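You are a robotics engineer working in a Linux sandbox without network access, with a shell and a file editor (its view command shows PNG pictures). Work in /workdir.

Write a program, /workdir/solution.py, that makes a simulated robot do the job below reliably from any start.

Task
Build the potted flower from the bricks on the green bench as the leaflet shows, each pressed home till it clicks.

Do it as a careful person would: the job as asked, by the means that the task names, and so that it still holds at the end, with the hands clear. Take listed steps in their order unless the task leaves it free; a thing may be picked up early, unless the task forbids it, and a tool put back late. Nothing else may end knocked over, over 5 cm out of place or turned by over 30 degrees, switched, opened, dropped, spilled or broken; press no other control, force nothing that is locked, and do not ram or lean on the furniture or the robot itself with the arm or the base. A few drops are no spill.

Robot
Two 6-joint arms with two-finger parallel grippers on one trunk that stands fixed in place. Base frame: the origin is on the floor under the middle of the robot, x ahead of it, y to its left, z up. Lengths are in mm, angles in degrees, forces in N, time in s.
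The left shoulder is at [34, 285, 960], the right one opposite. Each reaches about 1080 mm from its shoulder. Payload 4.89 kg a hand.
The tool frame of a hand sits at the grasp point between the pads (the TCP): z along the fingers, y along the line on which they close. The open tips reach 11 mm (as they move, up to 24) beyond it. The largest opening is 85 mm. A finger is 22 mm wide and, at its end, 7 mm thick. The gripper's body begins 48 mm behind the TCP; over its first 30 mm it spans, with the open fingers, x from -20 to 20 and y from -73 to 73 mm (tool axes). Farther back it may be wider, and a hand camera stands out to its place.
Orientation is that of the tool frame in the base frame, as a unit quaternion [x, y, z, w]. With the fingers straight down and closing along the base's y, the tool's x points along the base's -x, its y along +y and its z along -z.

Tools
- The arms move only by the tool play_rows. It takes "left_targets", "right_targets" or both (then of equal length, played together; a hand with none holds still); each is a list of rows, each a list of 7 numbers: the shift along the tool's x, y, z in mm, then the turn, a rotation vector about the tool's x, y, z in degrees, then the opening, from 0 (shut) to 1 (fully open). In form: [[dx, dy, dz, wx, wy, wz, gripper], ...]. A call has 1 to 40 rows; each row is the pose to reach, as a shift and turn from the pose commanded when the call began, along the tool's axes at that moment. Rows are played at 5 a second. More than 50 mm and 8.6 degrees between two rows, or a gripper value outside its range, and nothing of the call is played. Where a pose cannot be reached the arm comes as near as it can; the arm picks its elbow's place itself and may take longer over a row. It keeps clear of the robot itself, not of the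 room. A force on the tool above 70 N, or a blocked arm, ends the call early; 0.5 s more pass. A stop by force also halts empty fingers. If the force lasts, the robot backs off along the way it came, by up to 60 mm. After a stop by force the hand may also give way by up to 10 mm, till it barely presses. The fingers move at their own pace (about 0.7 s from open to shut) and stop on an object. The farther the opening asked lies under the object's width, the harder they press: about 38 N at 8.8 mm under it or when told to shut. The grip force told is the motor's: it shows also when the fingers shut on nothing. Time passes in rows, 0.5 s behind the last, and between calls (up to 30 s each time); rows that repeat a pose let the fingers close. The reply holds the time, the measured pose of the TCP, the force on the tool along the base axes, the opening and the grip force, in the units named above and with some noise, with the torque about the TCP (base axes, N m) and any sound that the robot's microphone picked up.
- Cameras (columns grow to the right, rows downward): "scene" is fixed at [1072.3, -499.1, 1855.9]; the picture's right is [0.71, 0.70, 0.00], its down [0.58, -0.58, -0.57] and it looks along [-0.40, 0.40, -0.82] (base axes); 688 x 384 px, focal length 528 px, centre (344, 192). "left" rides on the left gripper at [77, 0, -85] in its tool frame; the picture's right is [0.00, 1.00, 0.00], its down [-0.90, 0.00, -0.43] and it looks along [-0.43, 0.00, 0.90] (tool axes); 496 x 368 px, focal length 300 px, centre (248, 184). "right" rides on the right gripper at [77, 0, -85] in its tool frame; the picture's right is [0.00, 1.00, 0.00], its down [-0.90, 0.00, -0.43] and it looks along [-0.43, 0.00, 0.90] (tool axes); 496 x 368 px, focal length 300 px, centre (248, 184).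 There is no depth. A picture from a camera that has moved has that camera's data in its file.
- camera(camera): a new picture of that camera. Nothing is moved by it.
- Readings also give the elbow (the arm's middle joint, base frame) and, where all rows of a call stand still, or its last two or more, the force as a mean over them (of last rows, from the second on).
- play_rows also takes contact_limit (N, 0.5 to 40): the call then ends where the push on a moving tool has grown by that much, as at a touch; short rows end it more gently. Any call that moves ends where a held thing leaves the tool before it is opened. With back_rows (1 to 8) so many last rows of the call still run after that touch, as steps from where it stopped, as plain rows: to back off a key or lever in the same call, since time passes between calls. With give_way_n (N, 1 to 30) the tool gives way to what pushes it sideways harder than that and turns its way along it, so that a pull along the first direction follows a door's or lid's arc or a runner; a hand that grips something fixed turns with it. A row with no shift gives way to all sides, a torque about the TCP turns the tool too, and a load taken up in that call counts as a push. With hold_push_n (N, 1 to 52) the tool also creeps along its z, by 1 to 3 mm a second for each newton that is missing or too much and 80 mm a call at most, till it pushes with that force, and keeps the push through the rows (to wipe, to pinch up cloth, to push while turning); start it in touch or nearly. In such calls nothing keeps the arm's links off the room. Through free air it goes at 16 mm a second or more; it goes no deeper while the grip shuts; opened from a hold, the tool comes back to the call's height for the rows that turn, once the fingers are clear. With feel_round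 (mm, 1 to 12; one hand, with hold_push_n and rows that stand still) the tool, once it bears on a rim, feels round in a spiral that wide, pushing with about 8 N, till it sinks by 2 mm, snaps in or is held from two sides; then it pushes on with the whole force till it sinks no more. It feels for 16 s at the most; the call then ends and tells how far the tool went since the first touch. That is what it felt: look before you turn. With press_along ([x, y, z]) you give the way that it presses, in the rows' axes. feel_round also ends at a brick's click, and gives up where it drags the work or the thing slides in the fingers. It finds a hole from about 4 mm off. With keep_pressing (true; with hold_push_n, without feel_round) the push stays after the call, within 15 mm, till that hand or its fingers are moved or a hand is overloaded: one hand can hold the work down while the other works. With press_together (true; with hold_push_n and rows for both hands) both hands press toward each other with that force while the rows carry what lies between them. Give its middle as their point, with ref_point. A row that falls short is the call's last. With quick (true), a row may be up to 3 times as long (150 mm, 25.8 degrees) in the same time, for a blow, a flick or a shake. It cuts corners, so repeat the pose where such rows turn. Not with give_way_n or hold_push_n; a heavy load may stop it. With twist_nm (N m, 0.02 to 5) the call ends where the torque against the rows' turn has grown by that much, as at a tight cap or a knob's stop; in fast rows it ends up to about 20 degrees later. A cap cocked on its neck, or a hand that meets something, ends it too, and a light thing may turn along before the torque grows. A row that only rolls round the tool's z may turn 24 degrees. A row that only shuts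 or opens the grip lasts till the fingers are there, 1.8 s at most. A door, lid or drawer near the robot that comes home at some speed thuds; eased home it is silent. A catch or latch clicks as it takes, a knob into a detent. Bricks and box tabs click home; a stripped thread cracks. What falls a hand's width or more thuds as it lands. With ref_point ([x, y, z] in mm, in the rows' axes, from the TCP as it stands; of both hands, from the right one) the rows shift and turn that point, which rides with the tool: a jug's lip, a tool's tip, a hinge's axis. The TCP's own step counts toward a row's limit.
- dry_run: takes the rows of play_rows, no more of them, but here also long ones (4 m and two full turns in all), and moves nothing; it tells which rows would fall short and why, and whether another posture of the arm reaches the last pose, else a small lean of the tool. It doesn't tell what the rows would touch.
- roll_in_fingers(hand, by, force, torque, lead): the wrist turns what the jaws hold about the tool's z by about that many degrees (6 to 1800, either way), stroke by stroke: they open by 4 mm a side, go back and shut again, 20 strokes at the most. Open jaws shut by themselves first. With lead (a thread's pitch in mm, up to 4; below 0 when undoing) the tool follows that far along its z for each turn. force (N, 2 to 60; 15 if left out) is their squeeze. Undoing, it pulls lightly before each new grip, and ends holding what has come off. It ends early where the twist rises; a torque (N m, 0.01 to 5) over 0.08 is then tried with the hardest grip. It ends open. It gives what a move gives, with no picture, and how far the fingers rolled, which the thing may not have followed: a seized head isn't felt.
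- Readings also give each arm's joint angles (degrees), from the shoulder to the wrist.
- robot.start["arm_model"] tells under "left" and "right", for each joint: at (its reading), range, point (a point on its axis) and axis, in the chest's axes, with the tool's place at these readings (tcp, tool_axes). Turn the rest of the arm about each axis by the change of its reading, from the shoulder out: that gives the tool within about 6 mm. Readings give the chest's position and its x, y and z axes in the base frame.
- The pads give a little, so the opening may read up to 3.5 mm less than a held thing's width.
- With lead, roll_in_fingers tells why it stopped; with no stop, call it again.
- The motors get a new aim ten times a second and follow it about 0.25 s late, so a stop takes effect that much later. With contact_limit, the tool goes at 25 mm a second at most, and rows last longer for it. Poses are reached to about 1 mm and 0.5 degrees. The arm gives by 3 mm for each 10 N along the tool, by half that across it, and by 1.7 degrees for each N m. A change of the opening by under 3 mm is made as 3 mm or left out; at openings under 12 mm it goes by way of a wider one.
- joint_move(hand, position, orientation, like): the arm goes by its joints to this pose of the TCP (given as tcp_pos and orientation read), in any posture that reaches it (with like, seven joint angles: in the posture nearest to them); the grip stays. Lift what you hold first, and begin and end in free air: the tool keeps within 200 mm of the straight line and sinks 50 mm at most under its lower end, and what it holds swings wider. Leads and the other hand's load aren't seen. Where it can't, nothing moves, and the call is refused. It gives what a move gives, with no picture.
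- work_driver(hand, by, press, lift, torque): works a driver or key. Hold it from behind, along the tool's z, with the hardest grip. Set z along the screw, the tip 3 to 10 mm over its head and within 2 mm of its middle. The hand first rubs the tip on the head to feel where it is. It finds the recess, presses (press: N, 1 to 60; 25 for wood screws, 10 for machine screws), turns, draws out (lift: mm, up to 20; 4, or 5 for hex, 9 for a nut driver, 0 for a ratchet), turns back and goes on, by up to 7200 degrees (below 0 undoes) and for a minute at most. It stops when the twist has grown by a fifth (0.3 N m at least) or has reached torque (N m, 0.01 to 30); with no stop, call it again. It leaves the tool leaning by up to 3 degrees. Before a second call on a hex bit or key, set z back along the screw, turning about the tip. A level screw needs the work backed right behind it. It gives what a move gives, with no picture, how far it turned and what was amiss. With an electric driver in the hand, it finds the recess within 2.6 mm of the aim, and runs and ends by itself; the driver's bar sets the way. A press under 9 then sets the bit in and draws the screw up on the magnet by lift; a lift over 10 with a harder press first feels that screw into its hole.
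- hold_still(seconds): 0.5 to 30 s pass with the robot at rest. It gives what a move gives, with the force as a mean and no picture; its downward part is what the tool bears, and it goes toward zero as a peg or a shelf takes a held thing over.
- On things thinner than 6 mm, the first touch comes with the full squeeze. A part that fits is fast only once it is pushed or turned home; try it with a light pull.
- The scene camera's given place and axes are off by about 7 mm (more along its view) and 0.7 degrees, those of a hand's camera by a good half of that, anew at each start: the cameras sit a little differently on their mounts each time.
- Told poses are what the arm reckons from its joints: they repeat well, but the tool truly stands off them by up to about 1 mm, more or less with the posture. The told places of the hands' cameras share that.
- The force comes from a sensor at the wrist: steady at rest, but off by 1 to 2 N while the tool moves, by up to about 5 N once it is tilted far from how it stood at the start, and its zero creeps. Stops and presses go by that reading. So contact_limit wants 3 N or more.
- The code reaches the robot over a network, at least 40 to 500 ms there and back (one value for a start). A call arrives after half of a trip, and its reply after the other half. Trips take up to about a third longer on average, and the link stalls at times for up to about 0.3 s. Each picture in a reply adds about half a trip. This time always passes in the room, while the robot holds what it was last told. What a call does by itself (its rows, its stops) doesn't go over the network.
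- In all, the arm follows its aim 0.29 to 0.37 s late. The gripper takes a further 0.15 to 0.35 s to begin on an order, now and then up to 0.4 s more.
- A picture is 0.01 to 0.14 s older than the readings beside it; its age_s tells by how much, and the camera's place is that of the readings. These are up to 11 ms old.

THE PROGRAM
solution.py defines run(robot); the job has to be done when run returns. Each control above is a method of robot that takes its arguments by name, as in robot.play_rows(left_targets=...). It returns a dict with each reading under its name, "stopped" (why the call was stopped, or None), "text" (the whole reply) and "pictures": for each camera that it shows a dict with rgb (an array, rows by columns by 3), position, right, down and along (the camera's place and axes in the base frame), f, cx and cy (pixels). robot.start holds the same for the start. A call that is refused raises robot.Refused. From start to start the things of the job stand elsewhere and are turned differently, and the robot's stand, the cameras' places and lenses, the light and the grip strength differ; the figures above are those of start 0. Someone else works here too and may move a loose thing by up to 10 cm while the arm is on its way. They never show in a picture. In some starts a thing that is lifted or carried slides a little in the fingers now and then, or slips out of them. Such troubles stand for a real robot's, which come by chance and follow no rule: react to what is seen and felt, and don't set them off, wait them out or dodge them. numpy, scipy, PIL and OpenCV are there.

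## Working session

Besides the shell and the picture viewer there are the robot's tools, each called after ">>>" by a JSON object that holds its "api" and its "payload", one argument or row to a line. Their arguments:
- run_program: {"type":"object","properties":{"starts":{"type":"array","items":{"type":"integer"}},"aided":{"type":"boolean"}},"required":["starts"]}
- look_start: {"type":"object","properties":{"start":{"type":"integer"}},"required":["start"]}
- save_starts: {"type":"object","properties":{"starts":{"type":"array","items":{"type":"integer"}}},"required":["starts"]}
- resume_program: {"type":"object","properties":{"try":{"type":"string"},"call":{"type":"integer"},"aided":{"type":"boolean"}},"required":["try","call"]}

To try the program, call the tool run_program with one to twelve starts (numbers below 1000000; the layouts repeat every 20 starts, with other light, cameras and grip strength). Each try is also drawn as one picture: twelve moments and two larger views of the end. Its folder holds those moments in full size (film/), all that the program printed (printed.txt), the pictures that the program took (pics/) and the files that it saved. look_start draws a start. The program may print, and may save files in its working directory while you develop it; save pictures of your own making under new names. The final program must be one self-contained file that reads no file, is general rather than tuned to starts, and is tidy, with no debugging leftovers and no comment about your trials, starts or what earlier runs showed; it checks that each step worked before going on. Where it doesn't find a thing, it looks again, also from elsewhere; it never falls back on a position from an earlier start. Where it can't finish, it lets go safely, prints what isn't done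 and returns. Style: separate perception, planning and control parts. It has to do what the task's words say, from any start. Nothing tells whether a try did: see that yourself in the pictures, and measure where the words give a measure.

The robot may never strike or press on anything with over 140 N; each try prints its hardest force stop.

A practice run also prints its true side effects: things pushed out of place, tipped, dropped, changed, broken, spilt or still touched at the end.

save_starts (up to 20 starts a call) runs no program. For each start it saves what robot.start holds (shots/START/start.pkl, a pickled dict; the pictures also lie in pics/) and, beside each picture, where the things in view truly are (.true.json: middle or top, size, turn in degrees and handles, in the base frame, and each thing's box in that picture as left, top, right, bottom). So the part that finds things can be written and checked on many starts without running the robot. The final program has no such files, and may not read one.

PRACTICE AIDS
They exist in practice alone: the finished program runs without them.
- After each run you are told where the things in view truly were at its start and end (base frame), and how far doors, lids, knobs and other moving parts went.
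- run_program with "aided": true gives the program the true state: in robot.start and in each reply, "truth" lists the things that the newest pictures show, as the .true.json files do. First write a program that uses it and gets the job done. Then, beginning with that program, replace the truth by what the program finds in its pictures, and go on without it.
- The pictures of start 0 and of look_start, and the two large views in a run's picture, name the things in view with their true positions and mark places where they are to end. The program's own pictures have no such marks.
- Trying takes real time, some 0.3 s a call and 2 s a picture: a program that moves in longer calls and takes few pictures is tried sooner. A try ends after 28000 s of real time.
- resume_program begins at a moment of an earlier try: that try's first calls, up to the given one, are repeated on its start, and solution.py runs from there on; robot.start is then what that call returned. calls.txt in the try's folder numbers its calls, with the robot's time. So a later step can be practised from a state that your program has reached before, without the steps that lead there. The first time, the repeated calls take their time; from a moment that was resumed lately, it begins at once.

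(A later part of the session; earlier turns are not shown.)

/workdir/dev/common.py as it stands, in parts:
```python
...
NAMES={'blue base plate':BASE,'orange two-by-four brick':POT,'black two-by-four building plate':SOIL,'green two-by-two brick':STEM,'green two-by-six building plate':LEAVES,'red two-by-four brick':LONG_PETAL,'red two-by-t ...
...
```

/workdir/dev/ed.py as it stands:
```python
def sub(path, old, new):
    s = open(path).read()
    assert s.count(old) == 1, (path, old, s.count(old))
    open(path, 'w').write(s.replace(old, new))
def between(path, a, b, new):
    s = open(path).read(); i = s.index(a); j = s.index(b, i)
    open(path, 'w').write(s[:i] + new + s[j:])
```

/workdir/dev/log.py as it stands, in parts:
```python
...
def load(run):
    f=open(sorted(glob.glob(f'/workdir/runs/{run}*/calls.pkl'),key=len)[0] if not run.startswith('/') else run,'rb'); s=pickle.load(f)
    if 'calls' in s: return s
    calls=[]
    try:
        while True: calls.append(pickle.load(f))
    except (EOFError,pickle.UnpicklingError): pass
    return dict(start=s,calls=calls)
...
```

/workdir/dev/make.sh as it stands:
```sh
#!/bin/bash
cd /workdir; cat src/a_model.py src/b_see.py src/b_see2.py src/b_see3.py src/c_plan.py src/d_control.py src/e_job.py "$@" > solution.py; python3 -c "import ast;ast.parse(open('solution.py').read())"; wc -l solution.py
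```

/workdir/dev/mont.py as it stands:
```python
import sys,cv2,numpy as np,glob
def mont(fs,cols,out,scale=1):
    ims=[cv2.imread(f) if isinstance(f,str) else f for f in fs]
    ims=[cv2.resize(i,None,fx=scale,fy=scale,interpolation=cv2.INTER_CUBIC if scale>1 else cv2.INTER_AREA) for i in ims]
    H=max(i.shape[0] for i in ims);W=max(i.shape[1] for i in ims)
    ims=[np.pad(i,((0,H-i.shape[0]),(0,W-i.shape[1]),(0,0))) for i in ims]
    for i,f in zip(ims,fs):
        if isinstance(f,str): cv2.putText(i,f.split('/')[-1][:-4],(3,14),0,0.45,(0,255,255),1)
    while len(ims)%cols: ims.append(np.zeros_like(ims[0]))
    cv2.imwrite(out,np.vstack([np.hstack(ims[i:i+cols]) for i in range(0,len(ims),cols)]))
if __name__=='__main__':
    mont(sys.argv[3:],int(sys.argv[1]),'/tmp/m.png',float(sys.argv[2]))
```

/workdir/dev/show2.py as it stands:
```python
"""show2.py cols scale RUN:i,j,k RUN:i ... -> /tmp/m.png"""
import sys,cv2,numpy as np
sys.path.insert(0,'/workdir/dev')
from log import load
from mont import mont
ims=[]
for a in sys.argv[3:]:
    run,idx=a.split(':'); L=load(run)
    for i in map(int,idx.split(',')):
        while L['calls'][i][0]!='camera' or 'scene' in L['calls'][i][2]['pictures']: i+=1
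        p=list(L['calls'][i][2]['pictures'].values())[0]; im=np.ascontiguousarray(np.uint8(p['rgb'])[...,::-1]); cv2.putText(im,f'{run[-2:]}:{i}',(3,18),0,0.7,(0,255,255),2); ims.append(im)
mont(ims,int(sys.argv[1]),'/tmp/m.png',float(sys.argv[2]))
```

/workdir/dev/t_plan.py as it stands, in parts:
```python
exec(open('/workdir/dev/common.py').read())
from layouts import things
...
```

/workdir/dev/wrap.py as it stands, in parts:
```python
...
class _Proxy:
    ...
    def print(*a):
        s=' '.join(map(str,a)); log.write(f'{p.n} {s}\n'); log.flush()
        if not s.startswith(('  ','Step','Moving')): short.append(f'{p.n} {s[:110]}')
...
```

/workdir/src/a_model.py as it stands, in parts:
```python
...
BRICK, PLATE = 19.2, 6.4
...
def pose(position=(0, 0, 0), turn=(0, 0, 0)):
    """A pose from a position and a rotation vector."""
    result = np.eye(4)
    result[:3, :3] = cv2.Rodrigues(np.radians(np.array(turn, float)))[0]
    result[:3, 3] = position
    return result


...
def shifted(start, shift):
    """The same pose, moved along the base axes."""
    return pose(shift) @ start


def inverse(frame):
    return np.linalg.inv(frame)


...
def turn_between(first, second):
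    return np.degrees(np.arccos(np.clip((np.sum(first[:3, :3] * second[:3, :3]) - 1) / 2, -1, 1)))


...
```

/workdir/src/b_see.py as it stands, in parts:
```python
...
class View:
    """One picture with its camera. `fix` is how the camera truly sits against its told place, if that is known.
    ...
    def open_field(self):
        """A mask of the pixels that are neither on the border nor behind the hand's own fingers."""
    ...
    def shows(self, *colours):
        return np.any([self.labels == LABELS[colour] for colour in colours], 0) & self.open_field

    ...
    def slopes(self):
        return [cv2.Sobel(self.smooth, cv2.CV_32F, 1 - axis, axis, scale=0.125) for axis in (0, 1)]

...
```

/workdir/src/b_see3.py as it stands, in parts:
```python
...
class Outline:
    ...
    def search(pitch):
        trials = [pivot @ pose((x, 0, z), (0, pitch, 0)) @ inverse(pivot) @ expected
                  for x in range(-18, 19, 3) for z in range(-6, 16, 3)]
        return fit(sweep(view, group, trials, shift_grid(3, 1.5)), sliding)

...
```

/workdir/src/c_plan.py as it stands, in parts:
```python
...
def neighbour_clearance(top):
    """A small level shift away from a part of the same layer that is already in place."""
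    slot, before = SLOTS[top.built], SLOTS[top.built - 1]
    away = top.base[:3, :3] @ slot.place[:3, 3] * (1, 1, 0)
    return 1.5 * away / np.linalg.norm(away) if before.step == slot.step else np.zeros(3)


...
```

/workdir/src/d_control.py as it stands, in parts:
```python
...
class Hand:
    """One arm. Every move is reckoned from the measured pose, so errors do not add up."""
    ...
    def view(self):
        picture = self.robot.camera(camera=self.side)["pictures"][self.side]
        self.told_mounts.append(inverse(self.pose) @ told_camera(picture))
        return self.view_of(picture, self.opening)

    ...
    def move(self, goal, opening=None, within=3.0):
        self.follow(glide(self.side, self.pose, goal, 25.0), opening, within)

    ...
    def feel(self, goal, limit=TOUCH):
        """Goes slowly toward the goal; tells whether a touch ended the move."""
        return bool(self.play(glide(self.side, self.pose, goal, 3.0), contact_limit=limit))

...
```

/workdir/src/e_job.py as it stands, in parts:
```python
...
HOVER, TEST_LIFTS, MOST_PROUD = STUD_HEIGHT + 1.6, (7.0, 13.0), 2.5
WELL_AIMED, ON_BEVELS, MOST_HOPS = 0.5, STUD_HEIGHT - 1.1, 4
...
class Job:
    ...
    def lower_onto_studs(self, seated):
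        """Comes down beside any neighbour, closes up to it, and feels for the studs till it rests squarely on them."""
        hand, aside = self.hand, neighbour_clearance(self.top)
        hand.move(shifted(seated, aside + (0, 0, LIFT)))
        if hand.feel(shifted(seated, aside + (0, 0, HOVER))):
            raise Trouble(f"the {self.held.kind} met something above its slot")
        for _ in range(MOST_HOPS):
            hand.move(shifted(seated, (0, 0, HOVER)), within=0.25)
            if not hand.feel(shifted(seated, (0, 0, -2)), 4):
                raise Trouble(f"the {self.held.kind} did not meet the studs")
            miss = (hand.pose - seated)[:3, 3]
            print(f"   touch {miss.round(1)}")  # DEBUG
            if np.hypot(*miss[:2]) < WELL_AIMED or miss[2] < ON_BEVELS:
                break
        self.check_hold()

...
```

```bash
cd /workdir; awk '$1>=140 && $1<=345' runs/026_start6017/log.txt; for r in runs/026_*; do echo $r $(grep -B6 "black 2x4 plate is pressed" $r/log.txt | grep "first\|end" | cut -d' ' -f2- | tr -s ' ' | tr '\n' ' '); done; grep -n "def neighbour_clearance" -A12 src/c_plan.py;  grep -n "def push_range" -A8 src/c_plan.py
```

```text
141    end -0.2 [-0.1]
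144    confirm True [0.91 0.88 1.   0.97] 1.0
144 Step 3: the orange 2x4 brick is pressed home.
157    touch [0.4 0.1 4.4]
157    first 4.4
162    end -1.2 [-1.5]
165    confirm True [0.95 1.   1.   0.95] 0.3
165 Step 3: the orange 2x4 brick is pressed home.
180    touch [0.  0.4 1.8]
180    first 1.8
185    end -4.4 [-4.6]
188    confirm True [0.79 1.   1.   0.86] -0.7
188 Step 4: the black 2x4 plate is pressed home.
203    touch [0.3 0.1 5.2]
203    first 5.2
208    end 1.6 []
213    end 0.8 []
216    stick [0.81 0.8  0.37]
218    stick [0.78 0.78 0.27]
218 Trouble: the black 2x4 plate has slid in the fingers.
223    stick [0.79 0.77 0.31]
225    stick [0.78 0.82 0.31]
247    touch [ 0.4 -0.   5. ]
247    first 5.0
252    end 0.3 []
257    end -0.1 []
260    stick [0.77 0.76 0.35]
262    stick [0.8  0.79 0.26]
262 Trouble: the black 2x4 plate has slid in the fingers.
267    stick [0.77 0.74 0.3 ]
269    stick [0.79 0.8  0.29]
291    touch [ 0.1 -0.1  5.2]
291    first 5.2
296    end 1.3 []
301    end 0.9 []
304    stick [0.78 0.79 0.36]
306    stick [0.77 0.78 0.29]
306 Trouble: the black 2x4 plate has slid in the fingers.
311    stick [0.77 0.76 0.31]
313    stick [0.77 0.76 0.27]
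336    touch [ 0.1 -0.1  2.5]
336    first 2.5
341    end -3.4 [-3.7]
344    confirm True [0.87 1.   1.   0.81] -0.8
344 Step 4: the black 2x4 plate is pressed home.
runs/026_start1011 first 3.0 end -2.7 [-3.2] first 3.2 end -1.9 [-2.3]
runs/026_start10401 first 2.8 end -2.8 [-0.4] first 3.1 end -2.0 [-0.5]
runs/026_start11502 first 2.5 end -0.8 [-1.1] first 3.0 end -0.6 [-0.8]
runs/026_start12603 first 3.1 end -1.8 [-2.1] first 3.1 end -1.2 [-1.5]
runs/026_start2412 first 3.9 end -4.5 [-1.3] first 2.2 end -3.3 [-4.1]
runs/026_start3714 first 3.4 end -1.4 [-0.2] first 3.1 end -1.7 [-1.8]
runs/026_start4815 end -0.3 [] first 3.4
runs/026_start5916 first 3.7 end -1.9 [-2.] first 4.2 end -0.1 [-0.3]
runs/026_start6017 first 1.8 end -4.4 [-4.6] first 2.5 end -3.4 [-3.7]
runs/026_start7118 first 3.0 end -4.1 [-0.5] first 2.4
runs/026_start8219 first 2.8 first 2.7
runs/026_start9320
293:def neighbour_clearance(top):
294-    """A small level shift away from a part of the same layer that is already in place."""
295-    slot, before = SLOTS[top.built], SLOTS[top.built - 1]
296-    away = top.base[:3, :3] @ slot.place[:3, 3] * (1, 1, 0)
297-    return 1.5 * away / np.linalg.norm(away) if before.step == slot.step else np.zeros(3)
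298-
299-
300-def push_range(number):
301-    """The least and the most force for a slot's part; one that juts out and levers on the stem gets no least."""
302-    firm = min(30, 8 + 3 * len(studs_under(number)))
303-    return 0 if SLOTS[number].kind == SHORT_PETAL else firm, firm
304-
305-
300:def push_range(number):
301-    """The least and the most force for a slot's part; one that juts out and levers on the stem gets no least."""
302-    firm = min(30, 8 + 3 * len(studs_under(number)))
303-    return 0 if SLOTS[number].kind == SHORT_PETAL else firm, firm
304-
305-
306-def lies_in_slot(top, part):
307-    """Whether a loose part sits over the studs of the next slot, so that it only has to be pressed."""
308-    slot = SLOTS[top.built]
```

```bash
cd /workdir; python3 dev/show2.py 3 1.3 026_start6017:174,197,213,241,285,330
```

```text
(no output)
```

View /tmp/m.png

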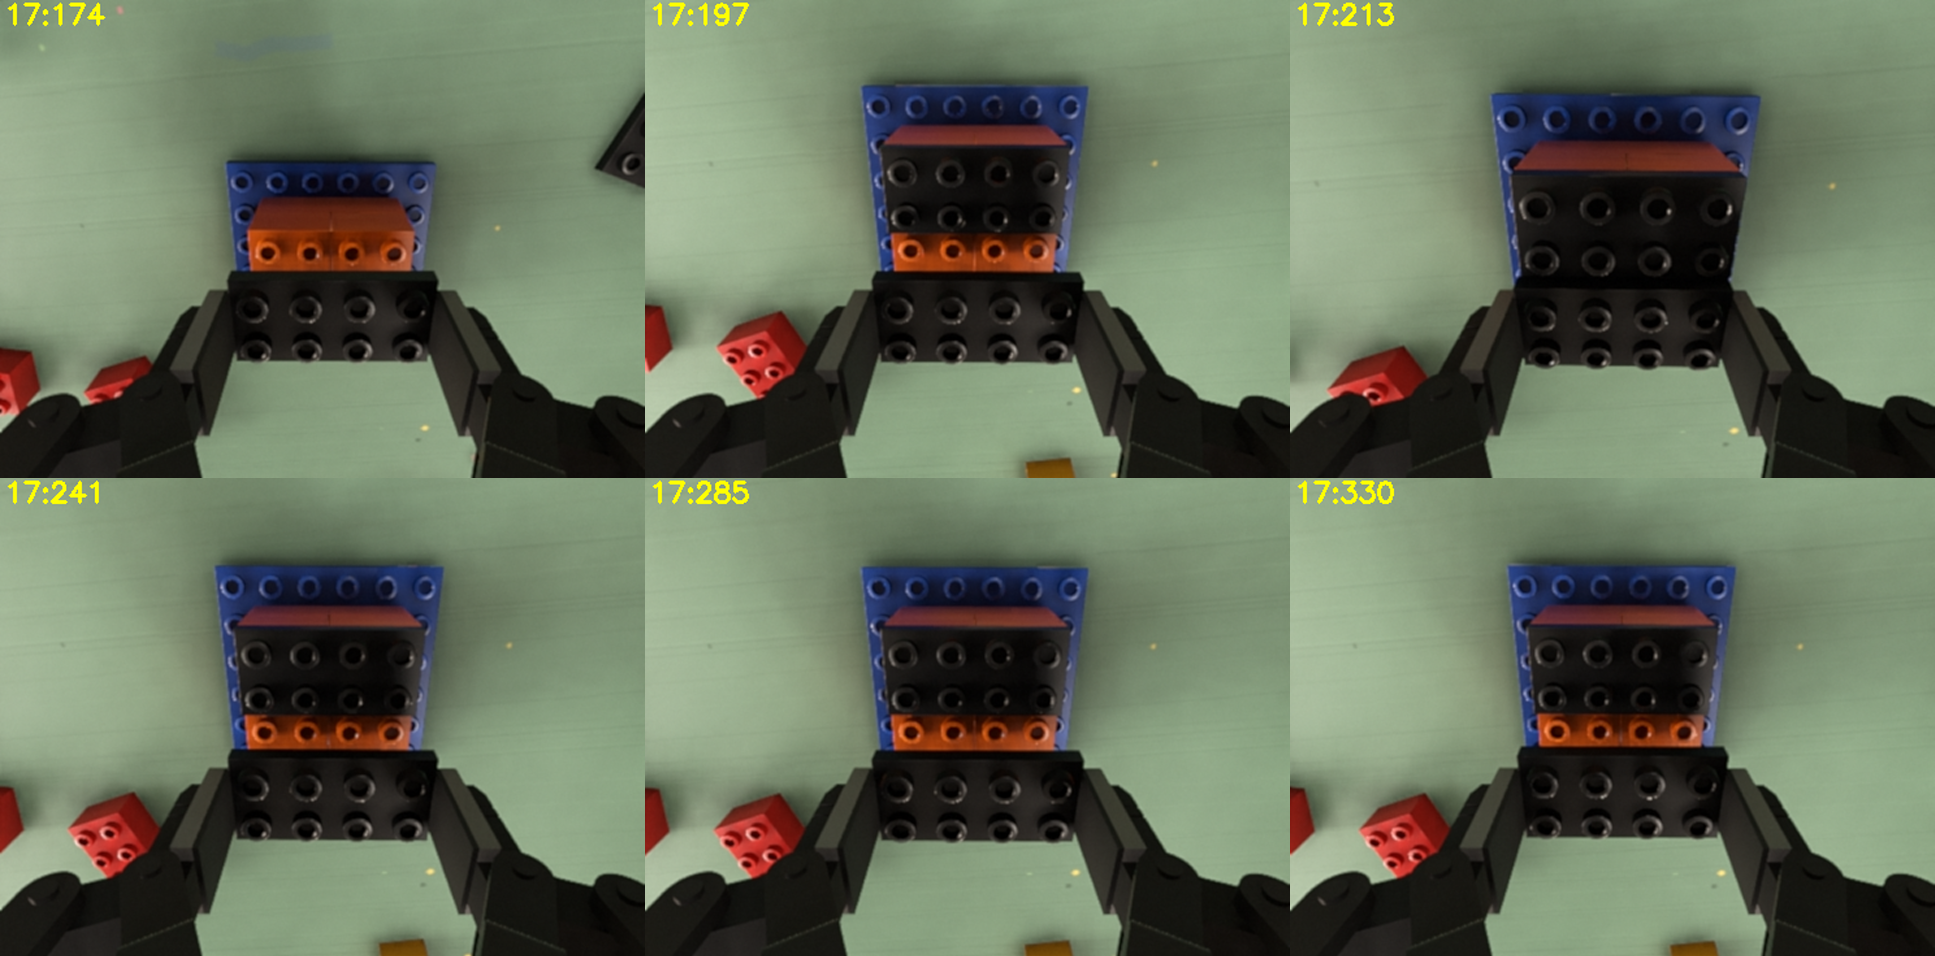

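```bash
cd /workdir; cat > /tmp/t3.py <<'E'
import glob,re
for d in sorted(glob.glob('/workdir/runs/0[12]*')):
    try: L=open(d+'/log.txt').read().split('\n')
    except: continue
    n=0; cur={1:[],2:[]}
    for l in L:
        if re.search(r'Step \d+: .* pressed home',l): n+=1; continue
        if n in (4,5):
            m=re.search(r'(first|end|slid) (-?[\d.]+)( \[.*\])?',l)
            if m: cur[n-3].append((m[1][0]+m[2]+('c' if m[3] and len(m[3])>3 else '')))
            if 'Trouble' in l: cur[n-3].append('T')
    if int(d.split('/')[-1][:3])>=18: print(d.split('/')[-1],' '.join(cur[1]),' | ',' '.join(cur[2]))
E
python3 /tmp/t3.py
```

```text
018_start16   |  
019_start16 f2.8 e-3.0c  |  f2.8 e-2.9c
020_start22 f3.0 e-2.5c  |  T f5.6 e2.3 e2.0 f5.4 e3.1 e-0.7
020_start23 T f2.6 e-3.3c  |  f3.5 e-1.7c
020_start25 f2.4 e-2.2c  |  T T T T T T T T T f2.0 e-2.4c
020_start26 T T T T T T T f2.7 s-6.6c  |  f2.9 s-9.6c
020_start29 f3.3 e-2.6c  |  f3.0 e-1.7c
020_start30 f3.7 e-2.0c  |  f2.7 e-2.2c
021_start22 f3.1 e-2.2c  |  T f3.1 e-0.2 e-0.1
021_start23 T f2.9 e-2.0c  |  f2.8 e-1.5c
021_start24   |  
021_start26 T f3.2 s-6.2c  |  f3.4 e-3.3c
021_start27 f3.2 s-6.6c  |  T T T f3.1 e-3.6 s-10.1
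021_start29 f2.8 e-1.9c  |  f2.9 e-1.5c
022_start0   |  
023_start40 f3.4 e-2.7c  |  f3.2 e-2.4c
023_start41 f2.9 s-7.2c  |  f2.9 s-6.3c
023_start42 f3.2 s-9.2  |  f3.1 s-12.1
023_start43 f3.1 e-1.9c  |  f3.0 e-2.4c
023_start45 f3.8 e1.6 e1.8 T f2.8 e-1.8c  |  f3.1 e-1.5c
023_start47 f4.0 e-1.2c  |  f4.0 e-1.1c
023_start49 f3.4 e-0.7c  |  f3.1 e-0.3c
023_start53 f3.1 s-12.4  |  f3.2 s-14.7
023_start56 f2.8 e-4.3c  |  f3.1 e-3.7c
023_start59 f2.8 s-12.6  |  f3.0 s-11.6
024_start44 f2.7 e-1.9c  |  f4.5 e-1.5c
024_start46 f3.1 e-0.9c  |  f3.0 e-0.9c
024_start48 f3.5 e-4.4 e-4.6 T f2.8 e-2.9c  |  f3.0 e-3.7c
024_start50 f3.5 e-2.3c  |  f2.9 e-2.1c
024_start51 f2.5 e-2.8c  |  f2.9 e-1.1c
024_start52 f4.9 e3.2 e2.0 f2.9 e-0.1c  |  f3.0 e-1.7c
024_start54 f2.9 e-2.8c  |  f3.0 e-2.7c
024_start55 f3.0 s-7.8  |  f3.6 s-8.8c
024_start57 f3.0 s-8.7c  |  f3.0 s-10.3c
024_start58 f2.3 e-4.0c  |  f2.9 e-2.7c
025_start60 T  |  f2.5 s-5.8c
025_start61 f3.3 s-12.2  |  f2.7 s-11.0
025_start62 f3.3 e-2.4c  |  f2.9 e-2.5c
025_start63 f3.1 s-6.4c  |  f3.5 s-7.5c
025_start64 f3.9 s-8.8c  |  f3.5 s-7.7c
025_start65 f2.3 e-1.8c  |  f2.5 e-1.9c
025_start66 f2.9 e-3.4c  |  f3.1 e-4.0c
025_start67 f3.1 s-9.9  |  f2.6 s-11.6
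025_start68 f2.6 e-3.4c  |  f2.7 e-2.2c
025_start69 f4.4 e-2.1c  |  f2.7 e-1.7c
025_start70 f2.8 s-10.5c  |  f2.9 s-8.1c
025_start73 T f4.7 e-2.9c  |  f3.0 e-3.8c
026_start1011 f3.0 e-2.7c  |  f3.2 e-1.9c
026_start10401 f2.8 e-2.8c  |  f3.1 e-2.0c
026_start11502 f2.5 e-0.8c  |  f3.0 e-0.6c
026_start12603 f3.1 e-1.8c  |  f3.1 e-1.2c
026_start2412 f3.9 e-4.5c  |  f2.2 e-3.3c
026_start3714 f3.4 e-1.4c  |  f3.1 e-1.7c
026_start4815 f3.0 e-0.3 s-4.3c  |  f3.4 s-5.0c
026_start5916 f3.7 e-1.9c  |  f4.2 e-0.1c
026_start6017 f1.8 e-4.4c  |  f5.2 e1.6 e0.8 T f5.0 e0.3 e-0.1 T f5.2 e1.3 e0.9 T f2.5 e-3.4c
026_start7118 T f3.0 e-4.1c  |  f4.2 e-3.9 e-4.1 T f2.4 s-5.6c
026_start8219 f2.8 s-7.4c  |  f2.7 s-11.5c
026_start9320 T T T T T T T T T T T T T T  |  
```

```bash
cd /workdir; cat > /tmp/e.py <<'E'
import sys; sys.path.insert(0,'/workdir/dev')
from ed import sub
sub('src/e_job.py','''        """Comes down beside any neighbour, closes up to it, and feels for the studs till it rests squarely on them."""
        hand, aside = self.hand, neighbour_clearance(self.top)
''','''        """Comes down beside any neighbour, closes up to it, and feels for the studs till it rests squarely on them.

        A neighbouring plate is hardly higher than the studs, so the height for closing up to it is felt first.
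        """
        hand, aside, hover = self.hand, neighbour_clearance(self.top), HOVER
''')
sub('src/e_job.py','''        for _ in range(MOST_HOPS):
            hand.move(shifted(seated, (0, 0, HOVER)), within=0.25)
''','''        if aside.any() and self.held.kind.height == PLATE and hand.feel(shifted(seated, aside), 4):
            hover = hand.height - seated[2, 3] + 1.0
            print(f"   aside {(hand.pose - seated)[:3, 3].round(1)} {aside.round(1)}")  # DEBUG
        for _ in range(MOST_HOPS):
            hand.move(shifted(seated, (0, 0, hover)), within=0.25)
''')
E
python3 /tmp/e.py; dev/make.sh dev/wrap.py; cat > /tmp/t4.py <<'E'
import sys,glob; sys.path.insert(0,'/workdir/dev')
exec(open('/workdir/dev/common.py').read())
class R: pass
r=R(); r.start=pickle.load(open('/workdir/shots/9320/start.pkl','rb')); r.camera=lambda camera: r.start
h=Hand(r,'right'); v=h.view(); print(v.mount, v.tool-h.pose, v.open_field.mean())
E
OMP_NUM_THREADS=1 python3 /tmp/t4.py
```

```text
2561 solution.py
[[ -0.    -0.9   -0.43  74.6 ]
 [  1.    -0.    -0.    -0.5 ]
 [  0.    -0.43   0.9  -79.8 ]
 [  0.     0.     0.     1.  ]] [[ 0. -0. -0.  0.]
 [-0.  0.  0.  0.]
 [ 0.  0. -0.  0.]
 [ 0.  0.  0.  0.]] 0.7896377542075736
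```

>>> {"api": "save_starts", "payload": {
  "starts": [50000,50001,50002,50003,50004,50005,50006,50007,50008,50009,50010,50011,50012,50013,50014,50015,50016,50017,50018,50019]
}}

```text
shots/50000: start.pkl, pics/000_scene.true.json, pics/000_right.true.json, pics/000_left.true.json
shots/50001: start.pkl, pics/000_scene.true.json, pics/000_right.true.json, pics/000_left.true.json
shots/50002: start.pkl, pics/000_scene.true.json, pics/000_right.true.json, pics/000_left.true.json
shots/50003: start.pkl, pics/000_scene.true.json, pics/000_right.true.json, pics/000_left.true.json
shots/50004: start.pkl, pics/000_scene.true.json, pics/000_right.true.json, pics/000_left.true.json
shots/50005: start.pkl, pics/000_scene.true.json, pics/000_right.true.json, pics/000_left.true.json
shots/50006: start.pkl, pics/000_scene.true.json, pics/000_right.true.json, pics/000_left.true.json
shots/50007: start.pkl, pics/000_scene.true.json, pics/000_right.true.json, pics/000_left.true.json
shots/50008: start.pkl, pics/000_scene.true.json, pics/000_right.true.json, pics/000_left.true.json
shots/50009: start.pkl, pics/000_scene.true.json, pics/000_right.true.json, pics/000_left.true.json
shots/50010: start.pkl, pics/000_scene.true.json, pics/000_right.true.json, pics/000_left.true.json
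shots/50011: start.pkl, pics/000_scene.true.json, pics/000_right.true.json, pics/000_left.true.json
shots/50012: start.pkl, pics/000_scene.true.json, pics/000_right.true.json, pics/000_left.true.json
shots/50013: start.pkl, pics/000_scene.true.json, pics/000_right.true.json, pics/000_left.true.json
shots/50014: start.pkl, pics/000_scene.true.json, pics/000_right.true.json, pics/000_left.true.json
shots/50015: start.pkl, pics/000_scene.true.json, pics/000_right.true.json, pics/000_left.true.json
shots/50016: start.pkl, pics/000_scene.true.json, pics/000_right.true.json, pics/000_left.true.json
shots/50017: start.pkl, pics/000_scene.true.json, pics/000_right.true.json, pics/000_left.true.json
shots/50018: start.pkl, pics/000_scene.true.json, pics/000_right.true.json, pics/000_left.true.json
shots/50019: start.pkl, pics/000_scene.true.json, pics/000_right.true.json, pics/000_left.true.json
```

>>> {"api": "save_starts", "payload": {
  "starts": [60000,60001,60002,60003,60004,60005,60006,60007,60008,60009,60010,60011,60012,60013,60014,60015,60016,60017,60018,60019]
}}

```text
shots/60000: start.pkl, pics/000_scene.true.json, pics/000_right.true.json, pics/000_left.true.json
shots/60001: start.pkl, pics/000_scene.true.json, pics/000_right.true.json, pics/000_left.true.json
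shots/60002: start.pkl, pics/000_scene.true.json, pics/000_right.true.json, pics/000_left.true.json
shots/60003: start.pkl, pics/000_scene.true.json, pics/000_right.true.json, pics/000_left.true.json
shots/60004: start.pkl, pics/000_scene.true.json, pics/000_right.true.json, pics/000_left.true.json
shots/60005: start.pkl, pics/000_scene.true.json, pics/000_right.true.json, pics/000_left.true.json
shots/60006: start.pkl, pics/000_scene.true.json, pics/000_right.true.json, pics/000_left.true.json
shots/60007: start.pkl, pics/000_scene.true.json, pics/000_right.true.json, pics/000_left.true.json
shots/60008: start.pkl, pics/000_scene.true.json, pics/000_right.true.json, pics/000_left.true.json
shots/60009: start.pkl, pics/000_scene.true.json, pics/000_right.true.json, pics/000_left.true.json
shots/60010: start.pkl, pics/000_scene.true.json, pics/000_right.true.json, pics/000_left.true.json
shots/60011: start.pkl, pics/000_scene.true.json, pics/000_right.true.json, pics/000_left.true.json
shots/60012: start.pkl, pics/000_scene.true.json, pics/000_right.true.json, pics/000_left.true.json
shots/60013: start.pkl, pics/000_scene.true.json, pics/000_right.true.json, pics/000_left.true.json
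shots/60014: start.pkl, pics/000_scene.true.json, pics/000_right.true.json, pics/000_left.true.json
shots/60015: start.pkl, pics/000_scene.true.json, pics/000_right.true.json, pics/000_left.true.json
shots/60016: start.pkl, pics/000_scene.true.json, pics/000_right.true.json, pics/000_left.true.json
shots/60017: start.pkl, pics/000_scene.true.json, pics/000_right.true.json, pics/000_left.true.json
shots/60018: start.pkl, pics/000_scene.true.json, pics/000_right.true.json, pics/000_left.true.json
shots/60019: start.pkl, pics/000_scene.true.json, pics/000_right.true.json, pics/000_left.true.json
```

>>> {"api": "save_starts", "payload": {
  "starts": [70000,70001,70002,70003,70004,70005,70006,70007,70008,70009,70010,70011,70012,70013,70014,70015,70016,70017,70018,70019]
}}

```text
shots/70000: start.pkl, pics/000_scene.true.json, pics/000_right.true.json, pics/000_left.true.json
shots/70001: start.pkl, pics/000_scene.true.json, pics/000_right.true.json, pics/000_left.true.json
shots/70002: start.pkl, pics/000_scene.true.json, pics/000_right.true.json, pics/000_left.true.json
shots/70003: start.pkl, pics/000_scene.true.json, pics/000_right.true.json, pics/000_left.true.json
shots/70004: start.pkl, pics/000_scene.true.json, pics/000_right.true.json, pics/000_left.true.json
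shots/70005: start.pkl, pics/000_scene.true.json, pics/000_right.true.json, pics/000_left.true.json
shots/70006: start.pkl, pics/000_scene.true.json, pics/000_right.true.json, pics/000_left.true.json
shots/70007: start.pkl, pics/000_scene.true.json, pics/000_right.true.json, pics/000_left.true.json
shots/70008: start.pkl, pics/000_scene.true.json, pics/000_right.true.json, pics/000_left.true.json
shots/70009: start.pkl, pics/000_scene.true.json, pics/000_right.true.json, pics/000_left.true.json
shots/70010: start.pkl, pics/000_scene.true.json, pics/000_right.true.json, pics/000_left.true.json
shots/70011: start.pkl, pics/000_scene.true.json, pics/000_right.true.json, pics/000_left.true.json
shots/70012: start.pkl, pics/000_scene.true.json, pics/000_right.true.json, pics/000_left.true.json
shots/70013: start.pkl, pics/000_scene.true.json, pics/000_right.true.json, pics/000_left.true.json
shots/70014: start.pkl, pics/000_scene.true.json, pics/000_right.true.json, pics/000_left.true.json
shots/70015: start.pkl, pics/000_scene.true.json, pics/000_right.true.json, pics/000_left.true.json
shots/70016: start.pkl, pics/000_scene.true.json, pics/000_right.true.json, pics/000_left.true.json
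shots/70017: start.pkl, pics/000_scene.true.json, pics/000_right.true.json, pics/000_left.true.json
shots/70018: start.pkl, pics/000_scene.true.json, pics/000_right.true.json, pics/000_left.true.json
shots/70019: start.pkl, pics/000_scene.true.json, pics/000_right.true.json, pics/000_left.true.json
```

```bash
cd /workdir; cat > /tmp/t2.py <<'E'
import sys,glob; sys.path.insert(0,'/workdir/dev')
exec(open('/workdir/dev/common.py').read())
def tp(r,s):
    T=pose(r[s+'_tcp_pos']); T[:3,:3]=Rotation.from_quat(r[s+'_orientation']).as_matrix(); return T
rows=[]
for d in sorted(os.listdir('/workdir/shots'),key=int):
    S=pickle.load(open(f'/workdir/shots/{d}/start.pkl','rb'))
    o={}
    for s in ('right','left'):
        v=View(S['pictures'][s],None,85); E=inverse(tp(S,s))@v.tool
        o[s+'_dev']=np.linalg.norm(E[:3,3]); o[s+'_rot']=turn_between(E,np.eye(4)); o[s+'_f']=v.focal
        b=v.shows('bench')
        if s=='right':
            m=np.median(v.rgb[b],0) if b.sum()>500 else np.full(3,np.nan)
            o['bright']=m[1]; o['r/g']=m[0]/m[1]; o['b/g']=m[2]/m[1]; o['noise']=float(np.median(np.linalg.norm(v.slopes[0][::3, ::3], axis=2))); o['relnoise']=o['noise']/m[1]*100
    th=[t for c in ('scene','left','right') for t in json.load(open(f'/workdir/shots/{d}/pics/000_{c}.true.json'))['things'] if t['name'] in NAMES]
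    o['bench']=np.median([t['foot_top_z'][0] for t in th]) if th else np.nan
    o['chestz']=S['chest position'][2]
    p=S['pictures']['scene']; o['scene_f']=p['f']; o['scene_d']=np.linalg.norm(np.array(p['position'])-(600,0,740))
    rows.append((int(d),o))
for k in rows[0][1]:
    r=sorted([(o[k],d) for d,o in rows if np.isfinite(o[k])])
    print(k,'low',[(round(float(a),2),d) for a,d in r[:4]],'med',round(float(r[len(r)//2][0]),2),'high',[(round(float(a),2),d) for a,d in r[-7:]])
E
OMP_NUM_THREADS=1 python3 /tmp/t2.py
```

```text
right_dev low [(0.1, 70001), (0.16, 17), (0.17, 60010), (0.21, 50000)] med 0.52 high [(0.87, 70008), (0.95, 9), (2.83, 31009), (2.99, 70005), (3.25, 60007), (3.91, 70019), (5.12, 9320)]
right_rot low [(0.06, 13), (0.06, 50012), (0.06, 442012), (0.06, 70001)] med 0.11 high [(0.18, 50015), (0.18, 60011), (0.18, 20001), (0.18, 50004), (0.19, 9322), (0.2, 60015), (0.22, 60013)]
right_f low [(299.9, 0), (299.9, 1), (299.9, 2), (299.9, 3)] med 299.9 high [(299.9, 70018), (299.9, 70019), (299.9, 442011), (299.9, 442012), (299.9, 442013), (299.9, 442014), (299.9, 442015)]
bright low [(100.0, 20003), (115.0, 31007), (118.0, 50005), (119.0, 70000)] med 148.0 high [(177.0, 50009), (177.0, 70013), (179.0, 70009), (184.0, 19), (184.0, 9340), (189.0, 9), (189.0, 9321)]
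r/g low [(0.78, 0), (0.78, 3), (0.78, 50000), (0.79, 20001)] med 0.85 high [(0.91, 70012), (0.92, 60006), (0.92, 60016), (0.94, 442014), (0.95, 50002), (0.95, 31007), (0.96, 70017)]
b/g low [(0.75, 70017), (0.77, 60016), (0.77, 442014), (0.77, 60000)] med 0.84 high [(0.89, 1), (0.9, 60001), (0.9, 60005), (0.91, 3), (0.91, 9340), (0.91, 50018), (0.92, 20001)]
noise low [(1.08, 442011), (1.13, 60011), (1.23, 10), (1.24, 50016)] med 1.6 high [(2.0, 50018), (2.01, 1), (2.01, 9), (2.1, 70016), (2.2, 60005), (2.23, 60006), (2.28, 70013)]
relnoise low [(0.82, 9340), (0.84, 442011), (0.84, 50012), (0.85, 9321)] med 1.08 high [(1.37, 60013), (1.37, 70015), (1.4, 14), (1.4, 60007), (1.4, 70000), (1.42, 60019), (1.62, 20003)]
left_dev low [(0.6, 7), (0.64, 60015), (0.64, 70011), (0.68, 19)] med 1.08 high [(1.43, 60017), (1.44, 70006), (1.48, 70016), (1.49, 3), (1.54, 70015), (1.58, 50005), (3.3, 9322)]
left_rot low [(0.06, 31006), (0.06, 50019), (0.06, 11), (0.07, 13)] med 0.11 high [(0.17, 8), (0.17, 31010), (0.18, 60008), (0.19, 60015), (0.19, 70017), (0.19, 60017), (0.25, 20001)]
left_f low [(299.9, 0), (299.9, 1), (299.9, 2), (299.9, 3)] med 299.9 high [(299.9, 70018), (299.9, 70019), (299.9, 442011), (299.9, 442012), (299.9, 442013), (299.9, 442014), (299.9, 442015)]
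bench low [(740.0, 0), (740.0, 1), (740.0, 2), (740.0, 3)] med 740.0 high [(740.0, 70018), (740.0, 70019), (740.0, 442011), (740.0, 442012), (740.0, 442013), (740.0, 442014), (740.0, 442015)]
chestz low [(959.7, 5), (959.7, 50018), (959.8, 8), (959.8, 11)] med 960.0 high [(960.2, 50016), (960.2, 60009), (960.2, 60011), (960.2, 70009), (960.2, 70015), (960.3, 20001), (960.3, 442011)]
scene_f low [(340.4, 70011), (358.1, 50010), (372.5, 60002), (374.2, 31010)] med 527.5 high [(527.5, 70012), (527.5, 70013), (527.5, 70015), (527.5, 70017), (527.5, 70019), (527.5, 442011), (527.5, 442015)]
scene_d low [(916.36, 70002), (928.17, 9300), (933.36, 70000), (959.14, 9320)] med 1324.7 high [(1811.9, 442015), (1815.77, 50015), (1837.06, 70007), (1839.27, 50007), (1845.89, 31007), (1912.77, 70013), (2121.93, 50011)]
```

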